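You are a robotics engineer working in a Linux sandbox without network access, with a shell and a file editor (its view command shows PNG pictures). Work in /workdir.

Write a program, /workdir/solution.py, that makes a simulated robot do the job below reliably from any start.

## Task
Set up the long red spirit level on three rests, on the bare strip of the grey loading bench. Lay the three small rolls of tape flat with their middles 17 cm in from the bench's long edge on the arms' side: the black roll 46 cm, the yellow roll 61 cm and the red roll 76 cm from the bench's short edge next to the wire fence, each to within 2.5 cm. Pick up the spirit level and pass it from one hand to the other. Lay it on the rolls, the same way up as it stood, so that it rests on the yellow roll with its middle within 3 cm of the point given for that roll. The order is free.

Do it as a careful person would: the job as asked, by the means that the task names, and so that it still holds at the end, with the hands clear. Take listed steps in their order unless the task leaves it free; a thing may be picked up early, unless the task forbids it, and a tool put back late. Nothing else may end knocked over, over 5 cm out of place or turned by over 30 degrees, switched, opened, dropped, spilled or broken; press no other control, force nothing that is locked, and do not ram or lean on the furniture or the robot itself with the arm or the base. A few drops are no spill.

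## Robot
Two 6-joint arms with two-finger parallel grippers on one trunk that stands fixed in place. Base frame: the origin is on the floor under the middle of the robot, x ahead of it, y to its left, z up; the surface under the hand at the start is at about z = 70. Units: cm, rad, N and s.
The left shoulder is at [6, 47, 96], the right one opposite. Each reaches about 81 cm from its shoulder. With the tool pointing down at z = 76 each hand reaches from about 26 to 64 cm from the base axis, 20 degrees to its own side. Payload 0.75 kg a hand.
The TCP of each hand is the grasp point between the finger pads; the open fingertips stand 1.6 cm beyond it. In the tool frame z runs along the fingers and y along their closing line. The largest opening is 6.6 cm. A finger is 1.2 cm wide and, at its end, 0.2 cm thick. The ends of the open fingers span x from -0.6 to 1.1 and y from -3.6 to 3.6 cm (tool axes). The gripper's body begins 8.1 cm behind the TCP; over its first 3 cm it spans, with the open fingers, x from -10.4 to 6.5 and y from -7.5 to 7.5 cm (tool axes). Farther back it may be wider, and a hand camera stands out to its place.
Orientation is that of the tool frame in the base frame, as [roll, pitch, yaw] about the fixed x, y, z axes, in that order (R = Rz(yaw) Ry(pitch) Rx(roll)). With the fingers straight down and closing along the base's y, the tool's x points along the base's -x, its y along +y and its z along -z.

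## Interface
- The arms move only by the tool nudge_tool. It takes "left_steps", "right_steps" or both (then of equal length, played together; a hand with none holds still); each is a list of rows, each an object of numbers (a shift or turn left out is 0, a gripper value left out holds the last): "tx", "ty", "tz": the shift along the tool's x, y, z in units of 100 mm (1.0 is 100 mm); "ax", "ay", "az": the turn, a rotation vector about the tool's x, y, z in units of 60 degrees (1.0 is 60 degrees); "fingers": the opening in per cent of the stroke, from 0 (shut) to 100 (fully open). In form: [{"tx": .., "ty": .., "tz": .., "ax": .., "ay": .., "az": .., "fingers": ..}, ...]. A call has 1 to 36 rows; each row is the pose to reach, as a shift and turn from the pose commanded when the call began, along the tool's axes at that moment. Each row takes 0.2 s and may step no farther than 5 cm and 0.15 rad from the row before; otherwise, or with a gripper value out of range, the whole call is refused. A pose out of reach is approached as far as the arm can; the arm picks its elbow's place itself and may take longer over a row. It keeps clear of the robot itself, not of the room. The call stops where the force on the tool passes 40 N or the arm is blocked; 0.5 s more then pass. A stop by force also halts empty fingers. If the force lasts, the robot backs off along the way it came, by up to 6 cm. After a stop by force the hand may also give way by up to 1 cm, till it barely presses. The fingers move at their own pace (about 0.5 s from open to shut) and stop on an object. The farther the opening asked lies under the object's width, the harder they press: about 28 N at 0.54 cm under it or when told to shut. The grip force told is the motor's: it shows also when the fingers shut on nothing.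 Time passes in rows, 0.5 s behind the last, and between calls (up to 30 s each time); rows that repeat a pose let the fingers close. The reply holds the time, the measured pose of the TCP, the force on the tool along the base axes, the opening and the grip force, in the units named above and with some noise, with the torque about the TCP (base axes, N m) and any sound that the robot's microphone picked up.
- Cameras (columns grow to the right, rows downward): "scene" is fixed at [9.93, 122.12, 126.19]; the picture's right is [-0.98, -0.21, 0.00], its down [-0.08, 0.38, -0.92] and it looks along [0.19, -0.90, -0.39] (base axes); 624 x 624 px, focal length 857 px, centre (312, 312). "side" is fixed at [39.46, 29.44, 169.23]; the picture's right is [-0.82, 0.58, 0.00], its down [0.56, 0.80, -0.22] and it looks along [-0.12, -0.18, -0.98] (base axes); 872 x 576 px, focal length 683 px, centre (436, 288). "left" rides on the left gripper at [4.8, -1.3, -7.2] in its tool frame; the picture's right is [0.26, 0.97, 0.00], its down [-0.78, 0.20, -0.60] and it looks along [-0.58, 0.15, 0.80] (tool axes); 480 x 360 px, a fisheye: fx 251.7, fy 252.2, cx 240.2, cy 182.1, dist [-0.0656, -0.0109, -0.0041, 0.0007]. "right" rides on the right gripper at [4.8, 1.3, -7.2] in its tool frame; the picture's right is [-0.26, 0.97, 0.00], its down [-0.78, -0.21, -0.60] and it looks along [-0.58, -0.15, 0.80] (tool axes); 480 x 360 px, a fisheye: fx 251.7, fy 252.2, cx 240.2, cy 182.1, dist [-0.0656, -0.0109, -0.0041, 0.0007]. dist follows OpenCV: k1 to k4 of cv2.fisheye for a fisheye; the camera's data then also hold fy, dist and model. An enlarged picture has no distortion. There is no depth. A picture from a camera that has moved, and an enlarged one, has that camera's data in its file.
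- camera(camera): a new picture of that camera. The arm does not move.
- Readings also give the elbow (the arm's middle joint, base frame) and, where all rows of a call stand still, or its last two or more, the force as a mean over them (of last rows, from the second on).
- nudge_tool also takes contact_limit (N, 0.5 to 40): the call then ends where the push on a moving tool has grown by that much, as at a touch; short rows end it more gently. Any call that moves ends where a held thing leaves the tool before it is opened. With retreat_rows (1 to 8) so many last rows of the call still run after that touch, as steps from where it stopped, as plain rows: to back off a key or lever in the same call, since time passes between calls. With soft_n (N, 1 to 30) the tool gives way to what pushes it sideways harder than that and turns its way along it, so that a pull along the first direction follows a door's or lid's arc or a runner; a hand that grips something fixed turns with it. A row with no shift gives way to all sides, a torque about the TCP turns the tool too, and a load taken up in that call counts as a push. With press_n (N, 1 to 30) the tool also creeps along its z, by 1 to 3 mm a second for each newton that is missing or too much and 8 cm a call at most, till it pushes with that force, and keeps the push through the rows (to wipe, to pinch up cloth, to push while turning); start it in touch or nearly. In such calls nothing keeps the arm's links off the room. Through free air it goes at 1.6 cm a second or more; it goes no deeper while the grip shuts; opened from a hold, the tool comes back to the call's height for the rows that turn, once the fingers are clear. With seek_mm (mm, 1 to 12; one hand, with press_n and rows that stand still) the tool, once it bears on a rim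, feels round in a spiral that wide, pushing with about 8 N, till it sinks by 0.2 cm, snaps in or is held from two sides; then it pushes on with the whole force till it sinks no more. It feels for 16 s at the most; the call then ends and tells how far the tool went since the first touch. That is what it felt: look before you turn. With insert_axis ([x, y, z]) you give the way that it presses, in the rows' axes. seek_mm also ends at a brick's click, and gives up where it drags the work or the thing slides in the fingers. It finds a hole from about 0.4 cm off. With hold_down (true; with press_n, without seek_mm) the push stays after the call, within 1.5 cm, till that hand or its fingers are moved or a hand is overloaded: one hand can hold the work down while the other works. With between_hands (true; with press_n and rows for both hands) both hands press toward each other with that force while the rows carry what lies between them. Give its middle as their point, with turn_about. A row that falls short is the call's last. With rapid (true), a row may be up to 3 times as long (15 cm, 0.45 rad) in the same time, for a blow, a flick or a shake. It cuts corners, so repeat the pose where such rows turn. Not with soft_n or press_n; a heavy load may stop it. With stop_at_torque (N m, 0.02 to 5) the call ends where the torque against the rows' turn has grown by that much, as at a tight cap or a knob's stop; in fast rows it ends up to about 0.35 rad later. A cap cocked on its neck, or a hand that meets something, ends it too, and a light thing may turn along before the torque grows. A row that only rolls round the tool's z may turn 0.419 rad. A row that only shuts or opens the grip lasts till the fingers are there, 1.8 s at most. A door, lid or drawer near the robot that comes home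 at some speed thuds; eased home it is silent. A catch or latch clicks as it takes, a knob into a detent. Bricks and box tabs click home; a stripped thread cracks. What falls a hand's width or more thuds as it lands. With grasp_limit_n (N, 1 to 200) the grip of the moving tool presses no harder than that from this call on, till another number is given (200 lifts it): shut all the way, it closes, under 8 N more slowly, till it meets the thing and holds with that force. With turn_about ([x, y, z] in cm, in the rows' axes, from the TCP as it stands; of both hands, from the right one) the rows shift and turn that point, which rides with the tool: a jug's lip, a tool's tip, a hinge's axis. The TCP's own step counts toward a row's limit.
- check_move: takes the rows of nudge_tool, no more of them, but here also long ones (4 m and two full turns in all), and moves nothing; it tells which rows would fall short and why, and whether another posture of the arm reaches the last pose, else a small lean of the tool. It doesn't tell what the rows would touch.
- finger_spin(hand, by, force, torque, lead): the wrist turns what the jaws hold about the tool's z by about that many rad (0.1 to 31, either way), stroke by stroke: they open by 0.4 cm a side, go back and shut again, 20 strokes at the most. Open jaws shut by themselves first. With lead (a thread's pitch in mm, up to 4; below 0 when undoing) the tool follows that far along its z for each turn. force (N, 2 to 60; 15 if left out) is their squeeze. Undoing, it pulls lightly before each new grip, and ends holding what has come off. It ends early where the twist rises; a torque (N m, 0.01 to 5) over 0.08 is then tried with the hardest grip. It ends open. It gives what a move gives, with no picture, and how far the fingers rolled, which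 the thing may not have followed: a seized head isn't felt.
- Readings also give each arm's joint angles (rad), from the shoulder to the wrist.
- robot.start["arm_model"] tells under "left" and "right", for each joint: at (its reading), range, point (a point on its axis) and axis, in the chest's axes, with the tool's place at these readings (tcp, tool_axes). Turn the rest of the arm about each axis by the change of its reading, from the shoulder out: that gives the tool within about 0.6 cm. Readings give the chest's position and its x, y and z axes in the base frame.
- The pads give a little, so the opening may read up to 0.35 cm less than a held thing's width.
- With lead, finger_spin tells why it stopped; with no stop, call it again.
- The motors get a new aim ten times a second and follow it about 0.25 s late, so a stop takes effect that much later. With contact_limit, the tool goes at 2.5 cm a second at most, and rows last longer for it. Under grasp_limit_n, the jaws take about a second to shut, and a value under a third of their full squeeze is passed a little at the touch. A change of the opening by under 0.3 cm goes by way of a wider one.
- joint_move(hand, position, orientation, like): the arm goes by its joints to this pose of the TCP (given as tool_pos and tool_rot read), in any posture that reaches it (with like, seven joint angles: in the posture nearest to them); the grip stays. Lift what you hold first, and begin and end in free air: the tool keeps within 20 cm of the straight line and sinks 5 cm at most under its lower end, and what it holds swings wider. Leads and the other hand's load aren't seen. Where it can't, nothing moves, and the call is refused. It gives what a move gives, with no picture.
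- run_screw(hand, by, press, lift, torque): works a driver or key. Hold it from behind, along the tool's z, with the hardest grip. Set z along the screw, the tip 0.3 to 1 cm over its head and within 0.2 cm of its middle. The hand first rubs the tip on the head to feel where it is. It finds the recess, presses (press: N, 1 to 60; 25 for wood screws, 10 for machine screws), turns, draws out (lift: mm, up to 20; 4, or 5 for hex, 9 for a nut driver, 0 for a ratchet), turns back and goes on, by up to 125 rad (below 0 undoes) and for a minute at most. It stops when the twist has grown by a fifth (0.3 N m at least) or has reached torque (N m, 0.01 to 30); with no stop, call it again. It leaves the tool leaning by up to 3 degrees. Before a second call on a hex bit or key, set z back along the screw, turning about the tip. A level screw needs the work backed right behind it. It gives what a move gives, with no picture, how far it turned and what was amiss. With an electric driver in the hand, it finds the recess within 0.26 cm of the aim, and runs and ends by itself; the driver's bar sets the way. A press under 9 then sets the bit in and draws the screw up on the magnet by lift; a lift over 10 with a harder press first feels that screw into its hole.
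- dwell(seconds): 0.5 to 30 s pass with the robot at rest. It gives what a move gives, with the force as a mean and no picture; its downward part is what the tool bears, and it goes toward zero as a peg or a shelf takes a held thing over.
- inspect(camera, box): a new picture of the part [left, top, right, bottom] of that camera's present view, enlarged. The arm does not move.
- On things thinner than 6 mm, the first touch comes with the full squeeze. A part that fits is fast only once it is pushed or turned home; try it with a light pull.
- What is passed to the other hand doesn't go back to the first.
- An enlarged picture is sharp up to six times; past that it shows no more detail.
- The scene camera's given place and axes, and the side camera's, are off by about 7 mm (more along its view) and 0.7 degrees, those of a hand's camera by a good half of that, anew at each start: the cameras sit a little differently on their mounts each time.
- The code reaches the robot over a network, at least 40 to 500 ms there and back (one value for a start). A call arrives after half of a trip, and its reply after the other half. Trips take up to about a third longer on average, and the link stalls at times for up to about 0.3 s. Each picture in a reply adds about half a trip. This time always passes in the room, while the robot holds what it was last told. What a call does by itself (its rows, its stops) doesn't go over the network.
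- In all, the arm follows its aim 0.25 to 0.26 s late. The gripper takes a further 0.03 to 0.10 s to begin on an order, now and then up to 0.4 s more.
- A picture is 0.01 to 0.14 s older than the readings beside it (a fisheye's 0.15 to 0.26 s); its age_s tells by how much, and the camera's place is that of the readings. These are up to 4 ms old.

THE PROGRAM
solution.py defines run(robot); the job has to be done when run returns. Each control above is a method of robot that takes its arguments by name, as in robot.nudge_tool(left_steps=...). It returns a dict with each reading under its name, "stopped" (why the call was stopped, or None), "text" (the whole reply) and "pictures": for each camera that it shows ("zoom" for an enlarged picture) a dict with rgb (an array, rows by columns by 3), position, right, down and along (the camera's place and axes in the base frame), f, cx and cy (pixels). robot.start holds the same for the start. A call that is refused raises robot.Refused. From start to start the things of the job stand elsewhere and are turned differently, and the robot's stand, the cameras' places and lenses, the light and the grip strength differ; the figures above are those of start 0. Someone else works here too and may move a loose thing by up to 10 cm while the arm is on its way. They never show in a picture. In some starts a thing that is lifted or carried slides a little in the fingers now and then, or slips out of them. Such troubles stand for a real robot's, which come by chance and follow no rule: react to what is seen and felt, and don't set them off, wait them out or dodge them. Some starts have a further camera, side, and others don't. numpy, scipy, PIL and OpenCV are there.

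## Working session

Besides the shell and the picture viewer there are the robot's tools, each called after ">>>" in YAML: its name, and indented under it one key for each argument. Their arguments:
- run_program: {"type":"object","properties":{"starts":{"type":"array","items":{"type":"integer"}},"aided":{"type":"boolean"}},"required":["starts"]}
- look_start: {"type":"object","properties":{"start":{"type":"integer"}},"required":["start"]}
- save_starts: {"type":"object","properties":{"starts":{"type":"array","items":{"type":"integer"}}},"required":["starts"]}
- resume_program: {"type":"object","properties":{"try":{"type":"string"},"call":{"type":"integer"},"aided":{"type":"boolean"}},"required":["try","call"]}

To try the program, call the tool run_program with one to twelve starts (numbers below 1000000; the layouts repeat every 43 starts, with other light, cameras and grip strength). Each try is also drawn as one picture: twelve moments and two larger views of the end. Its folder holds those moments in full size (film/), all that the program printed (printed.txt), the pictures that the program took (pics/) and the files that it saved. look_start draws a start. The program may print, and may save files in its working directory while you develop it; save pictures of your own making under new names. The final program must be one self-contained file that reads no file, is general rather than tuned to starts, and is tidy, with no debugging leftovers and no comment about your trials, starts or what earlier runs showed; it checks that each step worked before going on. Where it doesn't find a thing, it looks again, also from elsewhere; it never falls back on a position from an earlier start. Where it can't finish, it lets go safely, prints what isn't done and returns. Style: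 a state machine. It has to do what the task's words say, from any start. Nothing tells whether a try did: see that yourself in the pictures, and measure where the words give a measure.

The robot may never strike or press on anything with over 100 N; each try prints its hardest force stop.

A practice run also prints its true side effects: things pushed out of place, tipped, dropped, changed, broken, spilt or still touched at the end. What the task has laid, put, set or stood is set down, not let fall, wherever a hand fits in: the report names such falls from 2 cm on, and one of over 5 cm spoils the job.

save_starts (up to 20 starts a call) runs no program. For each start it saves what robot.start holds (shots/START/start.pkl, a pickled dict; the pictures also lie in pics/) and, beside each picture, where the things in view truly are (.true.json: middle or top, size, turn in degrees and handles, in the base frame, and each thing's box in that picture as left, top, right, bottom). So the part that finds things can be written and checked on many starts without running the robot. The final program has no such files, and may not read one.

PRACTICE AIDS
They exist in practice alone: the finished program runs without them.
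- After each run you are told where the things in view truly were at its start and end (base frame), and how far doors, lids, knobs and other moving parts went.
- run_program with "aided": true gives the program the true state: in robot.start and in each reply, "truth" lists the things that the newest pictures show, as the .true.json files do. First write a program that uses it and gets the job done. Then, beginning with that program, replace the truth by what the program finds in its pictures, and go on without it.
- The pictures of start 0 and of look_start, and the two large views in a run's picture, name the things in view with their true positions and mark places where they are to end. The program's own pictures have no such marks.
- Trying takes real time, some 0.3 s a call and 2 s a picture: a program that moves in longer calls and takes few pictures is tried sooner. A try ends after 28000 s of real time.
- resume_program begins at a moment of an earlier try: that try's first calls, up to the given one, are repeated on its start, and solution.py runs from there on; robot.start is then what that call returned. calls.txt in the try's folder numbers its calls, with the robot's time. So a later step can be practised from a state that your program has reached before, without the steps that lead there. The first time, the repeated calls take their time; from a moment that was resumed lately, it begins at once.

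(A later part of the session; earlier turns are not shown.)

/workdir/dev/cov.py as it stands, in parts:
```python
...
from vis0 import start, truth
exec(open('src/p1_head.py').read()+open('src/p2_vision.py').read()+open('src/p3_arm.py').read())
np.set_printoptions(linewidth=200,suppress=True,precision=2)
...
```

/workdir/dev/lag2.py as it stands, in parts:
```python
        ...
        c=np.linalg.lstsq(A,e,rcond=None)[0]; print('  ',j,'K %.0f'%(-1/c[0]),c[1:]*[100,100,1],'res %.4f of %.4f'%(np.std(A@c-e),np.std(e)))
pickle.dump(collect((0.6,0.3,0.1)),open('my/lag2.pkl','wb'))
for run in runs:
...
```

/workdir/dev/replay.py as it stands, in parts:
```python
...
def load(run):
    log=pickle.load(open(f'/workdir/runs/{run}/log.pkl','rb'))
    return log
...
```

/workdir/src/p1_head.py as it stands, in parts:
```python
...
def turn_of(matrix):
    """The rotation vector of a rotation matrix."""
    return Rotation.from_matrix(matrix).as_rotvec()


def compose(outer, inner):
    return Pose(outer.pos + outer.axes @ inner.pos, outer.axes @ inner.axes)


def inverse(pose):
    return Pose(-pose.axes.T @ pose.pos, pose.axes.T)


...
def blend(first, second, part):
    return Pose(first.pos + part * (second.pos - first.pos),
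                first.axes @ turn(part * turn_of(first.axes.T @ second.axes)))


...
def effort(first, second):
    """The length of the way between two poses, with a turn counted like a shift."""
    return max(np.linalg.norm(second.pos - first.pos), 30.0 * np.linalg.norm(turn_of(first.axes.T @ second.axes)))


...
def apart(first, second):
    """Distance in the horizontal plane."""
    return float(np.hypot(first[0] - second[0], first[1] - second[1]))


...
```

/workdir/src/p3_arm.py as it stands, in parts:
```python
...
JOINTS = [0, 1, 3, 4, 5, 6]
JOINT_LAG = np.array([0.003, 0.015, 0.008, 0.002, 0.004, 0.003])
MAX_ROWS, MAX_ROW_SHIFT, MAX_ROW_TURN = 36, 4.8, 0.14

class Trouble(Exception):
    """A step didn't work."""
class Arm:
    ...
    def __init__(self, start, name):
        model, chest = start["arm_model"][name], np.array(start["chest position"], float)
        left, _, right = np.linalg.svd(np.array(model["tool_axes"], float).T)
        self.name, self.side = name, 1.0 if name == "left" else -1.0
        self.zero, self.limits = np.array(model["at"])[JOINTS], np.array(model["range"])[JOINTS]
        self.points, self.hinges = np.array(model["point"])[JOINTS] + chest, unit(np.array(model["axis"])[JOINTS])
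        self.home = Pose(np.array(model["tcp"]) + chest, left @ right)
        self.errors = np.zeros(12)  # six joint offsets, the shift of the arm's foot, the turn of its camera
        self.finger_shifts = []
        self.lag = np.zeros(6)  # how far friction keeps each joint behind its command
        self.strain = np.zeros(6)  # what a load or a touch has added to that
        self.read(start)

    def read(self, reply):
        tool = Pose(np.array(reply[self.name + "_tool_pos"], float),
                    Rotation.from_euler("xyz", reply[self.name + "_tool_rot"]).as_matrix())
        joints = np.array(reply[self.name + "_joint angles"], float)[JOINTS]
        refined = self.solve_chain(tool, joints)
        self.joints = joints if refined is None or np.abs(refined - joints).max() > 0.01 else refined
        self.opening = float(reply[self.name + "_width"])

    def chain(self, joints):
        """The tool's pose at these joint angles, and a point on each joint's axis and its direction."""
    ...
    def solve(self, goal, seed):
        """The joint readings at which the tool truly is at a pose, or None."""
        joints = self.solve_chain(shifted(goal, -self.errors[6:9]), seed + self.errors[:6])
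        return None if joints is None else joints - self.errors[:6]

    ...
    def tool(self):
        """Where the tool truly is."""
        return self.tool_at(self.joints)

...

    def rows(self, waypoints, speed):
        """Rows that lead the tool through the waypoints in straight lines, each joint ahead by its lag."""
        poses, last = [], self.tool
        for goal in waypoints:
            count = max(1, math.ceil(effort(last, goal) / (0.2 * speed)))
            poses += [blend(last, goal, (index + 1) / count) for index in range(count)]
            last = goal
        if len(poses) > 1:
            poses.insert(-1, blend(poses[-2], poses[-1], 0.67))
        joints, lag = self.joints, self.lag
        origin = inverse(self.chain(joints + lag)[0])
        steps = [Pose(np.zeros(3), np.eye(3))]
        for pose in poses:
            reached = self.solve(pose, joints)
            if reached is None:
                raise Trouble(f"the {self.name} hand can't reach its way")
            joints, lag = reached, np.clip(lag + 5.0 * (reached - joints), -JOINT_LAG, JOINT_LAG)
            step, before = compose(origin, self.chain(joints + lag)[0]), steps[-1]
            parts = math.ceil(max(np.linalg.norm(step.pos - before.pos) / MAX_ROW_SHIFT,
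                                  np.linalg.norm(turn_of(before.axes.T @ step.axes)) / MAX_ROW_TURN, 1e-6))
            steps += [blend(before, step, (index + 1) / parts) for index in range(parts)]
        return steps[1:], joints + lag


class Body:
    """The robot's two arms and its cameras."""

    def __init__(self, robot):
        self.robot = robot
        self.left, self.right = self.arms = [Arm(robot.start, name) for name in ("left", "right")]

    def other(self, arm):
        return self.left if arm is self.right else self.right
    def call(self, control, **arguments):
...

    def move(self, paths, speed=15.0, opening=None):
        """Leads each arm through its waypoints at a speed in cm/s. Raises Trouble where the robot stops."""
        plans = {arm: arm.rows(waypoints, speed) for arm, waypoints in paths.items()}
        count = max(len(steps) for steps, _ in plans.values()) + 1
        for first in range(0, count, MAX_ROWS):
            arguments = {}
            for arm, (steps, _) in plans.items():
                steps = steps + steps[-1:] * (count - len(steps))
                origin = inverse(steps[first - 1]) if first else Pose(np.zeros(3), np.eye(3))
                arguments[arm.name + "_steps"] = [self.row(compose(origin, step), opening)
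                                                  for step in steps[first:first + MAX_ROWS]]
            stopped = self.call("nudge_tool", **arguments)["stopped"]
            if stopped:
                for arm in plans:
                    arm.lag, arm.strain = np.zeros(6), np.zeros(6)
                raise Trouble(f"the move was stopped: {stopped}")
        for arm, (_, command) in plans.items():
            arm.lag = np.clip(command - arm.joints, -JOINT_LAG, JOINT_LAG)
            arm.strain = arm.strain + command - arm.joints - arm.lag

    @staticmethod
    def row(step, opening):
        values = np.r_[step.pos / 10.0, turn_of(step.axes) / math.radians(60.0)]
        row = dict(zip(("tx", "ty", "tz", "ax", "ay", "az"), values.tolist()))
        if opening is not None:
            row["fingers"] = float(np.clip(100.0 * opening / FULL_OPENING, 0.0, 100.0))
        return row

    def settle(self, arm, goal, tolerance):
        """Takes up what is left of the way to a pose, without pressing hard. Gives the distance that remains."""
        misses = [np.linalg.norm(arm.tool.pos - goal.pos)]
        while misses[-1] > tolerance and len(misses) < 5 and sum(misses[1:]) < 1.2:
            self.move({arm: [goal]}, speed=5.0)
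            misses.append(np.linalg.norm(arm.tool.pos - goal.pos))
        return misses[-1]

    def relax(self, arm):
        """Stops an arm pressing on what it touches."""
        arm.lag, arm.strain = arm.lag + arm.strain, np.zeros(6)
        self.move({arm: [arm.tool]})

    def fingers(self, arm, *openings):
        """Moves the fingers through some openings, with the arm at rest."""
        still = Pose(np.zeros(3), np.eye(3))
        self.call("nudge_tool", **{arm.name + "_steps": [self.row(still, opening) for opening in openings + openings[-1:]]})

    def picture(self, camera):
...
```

```bash
cd /workdir && sed -i 's/pickle.dump(collect((0.6,0.3,0.1))/pickle.dump(collect((0.7,0.3,0))/' dev/lag2.py && python3 dev/lag2.py runs/007_start2 runs/007_start3 runs/009_start0 runs/009_start3 runs/009_start25 runs/009_start34 runs/006_start20 runs/006_start4 >/dev/null; python3 - <<'EOF'
import pickle,numpy as np
np.set_printoptions(precision=3,suppress=True,linewidth=200,formatter={'float':lambda v:'%8.5f'%v})
D=[d for d in pickle.load(open('my/lag2.pkl','rb')) if d['air']]
for j,key,mid in((0,'r',lambda d:0),(1,'r',lambda d:0.006-0.0004*d['r']-0.0002*d['r']*(d['held']==2)),(2,'r',lambda d:-0.005-0.005*(d['held']==2)),(2,'r2',lambda d:-0.005-0.005*(d['held']==2)),(3,'r',lambda d:0),(4,'r',lambda d:0),(5,'r',lambda d:0)):
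    for sg in(-1,1):
        S=[d for d in D if sg*d['moved'][j]>0.02 and sg*(d['e'][j]-mid(d))>0]
        A=np.array([[1,d[key],d[key]*(d['held']==2)] for d in S]); e=np.array([d['e'][j] for d in S])
        c=np.linalg.lstsq(A,e,rcond=None)[0]; res=e-A@c
        print(j,key,sg,len(S),c,'res %.4f'%res.std(),'mean %.4f'%e.mean())
        if j in(1,2) and key=='r':
            print('     ',' '.join('%s%s %.4f'%(r[5:].replace('_start','s'),n[0],np.mean([x for x,d in zip(res,S) if d['run']==r and d['name']==n] or [0])) for r in sorted({d['run'] for d in S}) for n in('left','right')))
EOF
```

```text
0 r -1 84 [-0.00438  0.00003 -0.00003] res 0.0023 mean -0.0033
0 r 1 108 [ 0.00162  0.00002 -0.00000] res 0.0017 mean 0.0027
1 r -1 150 [ 0.00155 -0.00076 -0.00028] res 0.0042 mean -0.0295
      006s20l 0.0004 006s20r -0.0015 006s4l -0.0000 006s4r -0.0005 007s2l 0.0009 007s2r 0.0021 007s3l -0.0033 007s3r 0.0018 009s0l -0.0012 009s0r -0.0004 009s25l -0.0016 009s25r 0.0047 009s3l -0.0045 009s3r 0.0039 009s34l -0.0031 009s34r 0.0044
1 r 1 183 [ 0.01072 -0.00014 -0.00016] res 0.0033 mean 0.0033
      006s20l -0.0010 006s20r 0.0014 006s4l -0.0012 006s4r 0.0004 007s2l 0.0026 007s2r -0.0011 007s3l -0.0003 007s3r -0.0018 009s0l 0.0002 009s0r 0.0018 009s25l -0.0013 009s25r 0.0021 009s3l 0.0005 009s3r -0.0027 009s34l -0.0019 009s34r 0.0004
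2 r -1 133 [-0.00929 -0.00004 -0.00007] res 0.0042 mean -0.0116
      006s20l -0.0016 006s20r 0.0024 006s4l 0.0023 006s4r 0.0017 007s2l -0.0019 007s2r 0.0006 007s3l 0.0021 007s3r -0.0017 009s0l 0.0013 009s0r -0.0031 009s25l 0.0019 009s25r 0.0002 009s3l 0.0011 009s3r -0.0012 009s34l -0.0006 009s34r 0.0000
2 r 1 128 [ 0.00158  0.00005 -0.00009] res 0.0037 mean 0.0034
      006s20l 0.0003 006s20r -0.0004 006s4l -0.0004 006s4r -0.0038 007s2l -0.0016 007s2r -0.0006 007s3l 0.0036 007s3r -0.0023 009s0l 0.0004 009s0r -0.0001 009s25l -0.0008 009s25r -0.0008 009s3l 0.0039 009s3r -0.0023 009s34l -0.0013 009s34r 0.0002
2 r2 -1 133 [-0.00713 -0.00015 -0.00012] res 0.0041 mean -0.0116
2 r2 1 128 [ 0.00264  0.00003 -0.00013] res 0.0038 mean 0.0034
3 r -1 63 [-0.00748  0.00007  0.00003] res 0.0038 mean -0.0047
3 r 1 66 [ 0.00581 -0.00000  0.00003] res 0.0044 mean 0.0058
4 r -1 118 [-0.00231 -0.00008  0.00002] res 0.0030 mean -0.0060
4 r 1 133 [ 0.00566 -0.00001 -0.00001] res 0.0039 mean 0.0052
5 r -1 89 [-0.00831  0.00004  0.00001] res 0.0052 mean -0.0067
5 r 1 87 [ 0.00923 -0.00006 -0.00001] res 0.0045 mean 0.0068
```

```bash
cd /workdir && cp -r src src_v2 && python3 - <<'EOF'
import re
p='src/p3_arm.py'; s=open(p).read()
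s=s.replace('''JOINT_LAG = np.array([0.003, 0.015, 0.008, 0.002, 0.004, 0.003])
''','''# Friction and weight make a joint lag. By this much its command leads while it turns backward, and forward:
# in any posture, more for each cm that the hand is out from the shoulder, and more again with the level in hand.
LEAD = np.array([[-0.003, 0.002, -0.011, -0.003, -0.004, -0.003], [0.003, 0.01, 0.003, 0.003, 0.004, 0.003]])
LEAD_PER_CM = np.array([[0.0, -7.4e-4, 0.0, 0.0, 0.0, 0.0], [0.0, -1.4e-4, 0.0, 0.0, 0.0, 0.0]])
LOADED_LEAD_PER_CM = np.array([[0.0, -2.6e-4, -7e-5, 0.0, 0.0, 0.0], [0.0, -1.6e-4, -9e-5, 0.0, 0.0, 0.0]])
''')
s=s.replace('''        self.lag = np.zeros(6)  # how far friction keeps each joint behind its command
        self.strain = np.zeros(6)  # what a load or a touch has added to that
        self.read(start)
''','''        self.loaded = False  # whether it bears the level
        self.read(start)
        self.command = self.idle_command()  # the commanded pose, as joint angles
''')
a=s.index('    def rows(self, waypoints, speed):'); b=s.index('class Body:')
s=s[:a]+'''    def leads(self, joints, load):
        return LEAD + apart(self.chain(joints)[0].pos, self.points[1]) * (LEAD_PER_CM + load * LOADED_LEAD_PER_CM)

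    def idle_command(self):
        """The command under which the arm neither moves nor presses, also when its load comes or goes."""
        return self.joints + self.leads(self.joints, 0.5 * self.loaded).mean(axis=0)

    def commands(self, waypoints, speed, press):
        """Commands that lead the tool through the waypoints in straight lines. With press, any excess lead is kept."""
        poses, last = [], self.tool
        for goal in waypoints:
            count = max(1, math.ceil(effort(last, goal) / (0.2 * speed)))
            poses += [blend(last, goal, (index + 1) / count) for index in range(count)]
            last = goal
        if len(poses) > 1:
            poses.insert(-1, blend(poses[-2], poses[-1], 0.67))
        joints, lead = self.joints, np.clip(self.command - self.joints, *self.leads(self.joints, self.loaded))
        excess, commands = press * (self.command - joints - lead), []
        for pose in poses:
            reached = self.solve(pose, joints)
            if reached is None:
                raise Trouble(f"the {self.name} hand can't reach its way")
            joints, lead = reached, np.clip(lead + 5.0 * (reached - joints), *self.leads(reached, self.loaded))
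            commands.append(joints + lead + excess)
        return commands

    def steps(self, commands):
        """The poses from the present command through some new ones, near enough to each other to be rows."""
        steps = [self.chain(self.command)[0]]
        for command in commands:
            before, step = steps[-1], self.chain(command)[0]
            parts = math.ceil(max(np.linalg.norm(step.pos - before.pos) / MAX_ROW_SHIFT,
                                  np.linalg.norm(turn_of(before.axes.T @ step.axes)) / MAX_ROW_TURN, 1e-6))
            steps += [blend(before, step, (index + 1) / parts) for index in range(parts)]
        return steps


'''+s[b:]
a=s.index('    def move(self, paths'); b=s.index('    @staticmethod')
s=s[:a]+'''    def send(self, commands, opening=None):
        """Plays each arm's commands, and holds the last for one more row. Raises Trouble where the robot stops."""
        plans = {arm: arm.steps(commands[arm]) for arm in commands}
        count = max(map(len, plans.values()))
        for first in range(0, count, MAX_ROWS):
            arguments = {}
            for arm, steps in plans.items():
                origin, *steps = (steps + steps[-1:] * count)[first:min(first + MAX_ROWS, count) + 1]
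                arguments[arm.name + "_steps"] = [self.row(compose(inverse(origin), step), opening) for step in steps]
            stopped = self.call("nudge_tool", **arguments)["stopped"]
            if stopped:
                for arm in commands:
                    arm.command = arm.joints
                raise Trouble(f"the move was stopped: {stopped}")
        for arm in commands:
            arm.command = commands[arm][-1]

    def move(self, paths, speed, opening=None, press=False):
        """Leads each arm through its waypoints at a speed in cm/s."""
        self.send({arm: arm.commands(waypoints, speed, press) for arm, waypoints in paths.items()}, opening)

'''+s[b:]
a=s.index('    def settle(self'); b=s.index('    def fingers(self')
s=s[:a]+'''    def settle(self, arm, goal, tolerance):
        """Takes up what is left of the way to a pose, without pressing hard. Gives the distance that remains."""
        misses = [np.linalg.norm(arm.tool.pos - goal.pos)]
        while misses[-1] > tolerance and len(misses) < 5 and sum(misses[1:]) < 1.2:
            self.move({arm: [goal]}, 5.0, press=True)
            misses.append(np.linalg.norm(arm.tool.pos - goal.pos))
        return misses[-1]

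    def relax(self, arm):
        self.send({arm: [arm.idle_command()]})

'''+s[b:]
s=s.replace('''        self.call("nudge_tool", **{arm.name + "_steps": [self.row(still, opening) for opening in openings + openings[-1:]]})
''','''        rows = [self.row(still, opening) for opening in openings + openings[-1:]]
        if self.call("nudge_tool", **{arm.name + "_steps": rows})["stopped"]:
            arm.command = arm.joints
            raise Trouble(f"the {arm.name} hand's fingers were stopped")
''')
s=s.rstrip('\n')+'\n'
open(p,'w').write(s)
EOF
grep -n "stopped" runs/*/notes.txt | head -3; python3 - <<'EOF'
import pickle,glob,collections
c=collections.Counter()
for f in glob.glob('/workdir/runs/*/log.pkl'):
    for n,k,r in pickle.load(open(f,'rb')):
        if r.get('stopped'): c[(f,r['stopped'][:200])]+=1
for k in c: print(k)
log=pickle.load(open('/workdir/runs/009_start25/log.pkl','rb'))
for i in (129,130,131): print(log[i][2]['text']); print()
EOF
```

```text
runs/009_start25/notes.txt:54:[130] STOPPED stopped in row 3 (right hand): the force on the tool passed its limit at 40 N (the readings are from after the stop); the commanded pose is now the measured one
runs/009_start25/notes.txt:55:[130] carry TROUBLE the move was stopped: stopped in row 3 (right hand): the force on the tool passed its limit at 40 N (the readings are from after the stop); the commanded pose is now the measured one
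runs/009_start25/notes.txt:68:[160] STOPPED stopped in row 4 (right hand): the force on the tool passed its limit at 40 N (the readings are from after the stop); the commanded pose is now the measured oneTraceback (most recent call last):
  File "<stdin>", line 4, in <module>
ValueError: too many values to unpack (expected 3)
```

```bash
cd /workdir && python3 - <<'EOF'
import pickle,glob,collections
log=pickle.load(open('/workdir/runs/009_start25/log.pkl','rb'))
for i in (129,130,131): print(log[i][2]['text']); print(log[i][2].keys()); print()
EOF
```

```text
t: 204.9
left_tool_pos: [29.19, 41.63, 92.16]
left_tool_rot: [-3.065, -0.017, -3.107]
left_wrist_force: [6.8, -0.7, -2.8]
left_wrist_torque: [0.07, -0.11, -0.02]
left_width: 6.6
left_gripper_force: 0.0
left_joint angles: [0.162, -0.278, 0.0, 2.351, 0.089, 1.073, 0.154]
left_elbow: [3.84, 47.61, 126.52]
right_tool_pos: [38.02, 9.64, 74.57]
right_tool_rot: [3.11, -0.524, 1.634]
right_wrist_force: [12.1, 17.4, -14.9]
right_wrist_torque: [-0.24, -0.08, 0.02]
right_width: 2.16
right_gripper_force: 32.8
right_joint angles: [0.969, 1.093, 0.0, 0.915, 0.436, 0.738, 2.218]
right_elbow: [22.47, -22.55, 104.6]
right joints allow a turn about the tool's z of: [0.698, -5.236]
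chest position: [0.0, -0.01, 96.0]
chest axes: [[1.0, 0.0, -0.0001], [0.0, 1.0, 0.0], [0.0001, 0.0, 1.0]]
dict_keys(['stopped', 'text', 't', 'left_tool_pos', 'left_tool_rot', 'left_wrist_force', 'left_wrist_torque', 'left_width', 'left_gripper_force', 'left_joint angles', 'left_elbow', 'right_tool_pos', 'right_tool_rot', 'right_wrist_force', 'right_wrist_torque', 'right_width', 'right_gripper_force', 'right_joint angles', 'right_elbow', "right joints allow a turn about the tool's z of", 'chest position', 'chest axes', 'truth', 'pictures'])

t: 206.1
left_tool_pos: [29.19, 41.63, 92.17]
left_tool_rot: [-3.067, -0.017, -3.107]
left_wrist_force: [-2.5, 0.1, -1.2]
left_wrist_torque: [0.02, -0.32, 0.01]
left_width: 6.6
left_gripper_force: 0.0
left_joint angles: [0.162, -0.279, 0.0, 2.349, 0.089, 1.075, 0.155]
left_elbow: [3.84, 47.61, 126.52]
right_tool_pos: [38.66, 8.88, 74.58]
right_tool_rot: [3.121, -0.522, 1.634]
right_wrist_force: [-2.3, -2.8, -0.1]
right_wrist_torque: [-0.45, 0.35, 0.14]
right_width: 2.16
right_gripper_force: 33.1
right_joint angles: [0.949, 1.087, 0.0, 0.923, 0.452, 0.752, 2.189]
right_elbow: [23.07, -23.22, 104.77]
right joints allow a turn about the tool's z of: [0.873, -5.236]
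chest position: [0.01, -0.01, 96.0]
chest axes: [[1.0, 0.0, 0.0], [0.0, 1.0, 0.0], [0.0, 0.0, 1.0]]
stops so far: 1, the hardest at 40 N
stopped in row 3 (right hand): the force on the tool passed its limit at 40 N (the readings are from after the stop); the commanded pose is now the measured one
dict_keys(['stopped', 'text', 't', 'left_tool_pos', 'left_tool_rot', 'left_wrist_force', 'left_wrist_torque', 'left_width', 'left_gripper_force', 'left_joint angles', 'left_elbow', 'right_tool_pos', 'right_tool_rot', 'right_wrist_force', 'right_wrist_torque', 'right_width', 'right_gripper_force', 'right_joint angles', 'right_elbow', "right joints allow a turn about the tool's z of", 'chest position', 'chest axes', 'stops so far', 'stopped in row 3 (right hand)', 'truth', 'pictures'])

t: 207.6
left_tool_pos: [29.19, 41.63, 92.17]
left_tool_rot: [-3.067, -0.017, -3.107]
left_wrist_force: [-2.0, 0.3, -1.1]
left_wrist_torque: [-0.01, -0.28, -0.01]
left_width: 6.6
left_gripper_force: 0.1
left_joint angles: [0.162, -0.279, 0.0, 2.349, 0.089, 1.075, 0.155]
left_elbow: [3.84, 47.61, 126.52]
right_tool_pos: [38.23, 8.73, 74.51]
right_tool_rot: [3.135, -0.51, 1.623]
right_wrist_force: [13.8, 20.4, -12.6]
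right_wrist_torque: [0.65, -0.32, -0.3]
right_width: 2.16
right_gripper_force: 33.1
right_joint angles: [0.953, 1.082, 0.0, 0.935, 0.449, 0.759, 2.203]
right_elbow: [23.0, -23.0, 105.03]
right joints allow a turn about the tool's z of: [0.873, -5.236]
chest position: [0.0, -0.01, 96.0]
chest axes: [[1.0, 0.0, 0.0], [0.0, 1.0, 0.0], [0.0, 0.0, 1.0]]
stops so far: 1, the hardest at 40 N
dict_keys(['stopped', 'text', 't', 'left_tool_pos', 'left_tool_rot', 'left_wrist_force', 'left_wrist_torque', 'left_width', 'left_gripper_force', 'left_joint angles', 'left_elbow', 'right_tool_pos', 'right_tool_rot', 'right_wrist_force', 'right_wrist_torque', 'right_width', 'right_gripper_force', 'right_joint angles', 'right_elbow', "right joints allow a turn about the tool's z of", 'chest position', 'chest axes', 'stops so far', 'truth', 'pictures'])
```

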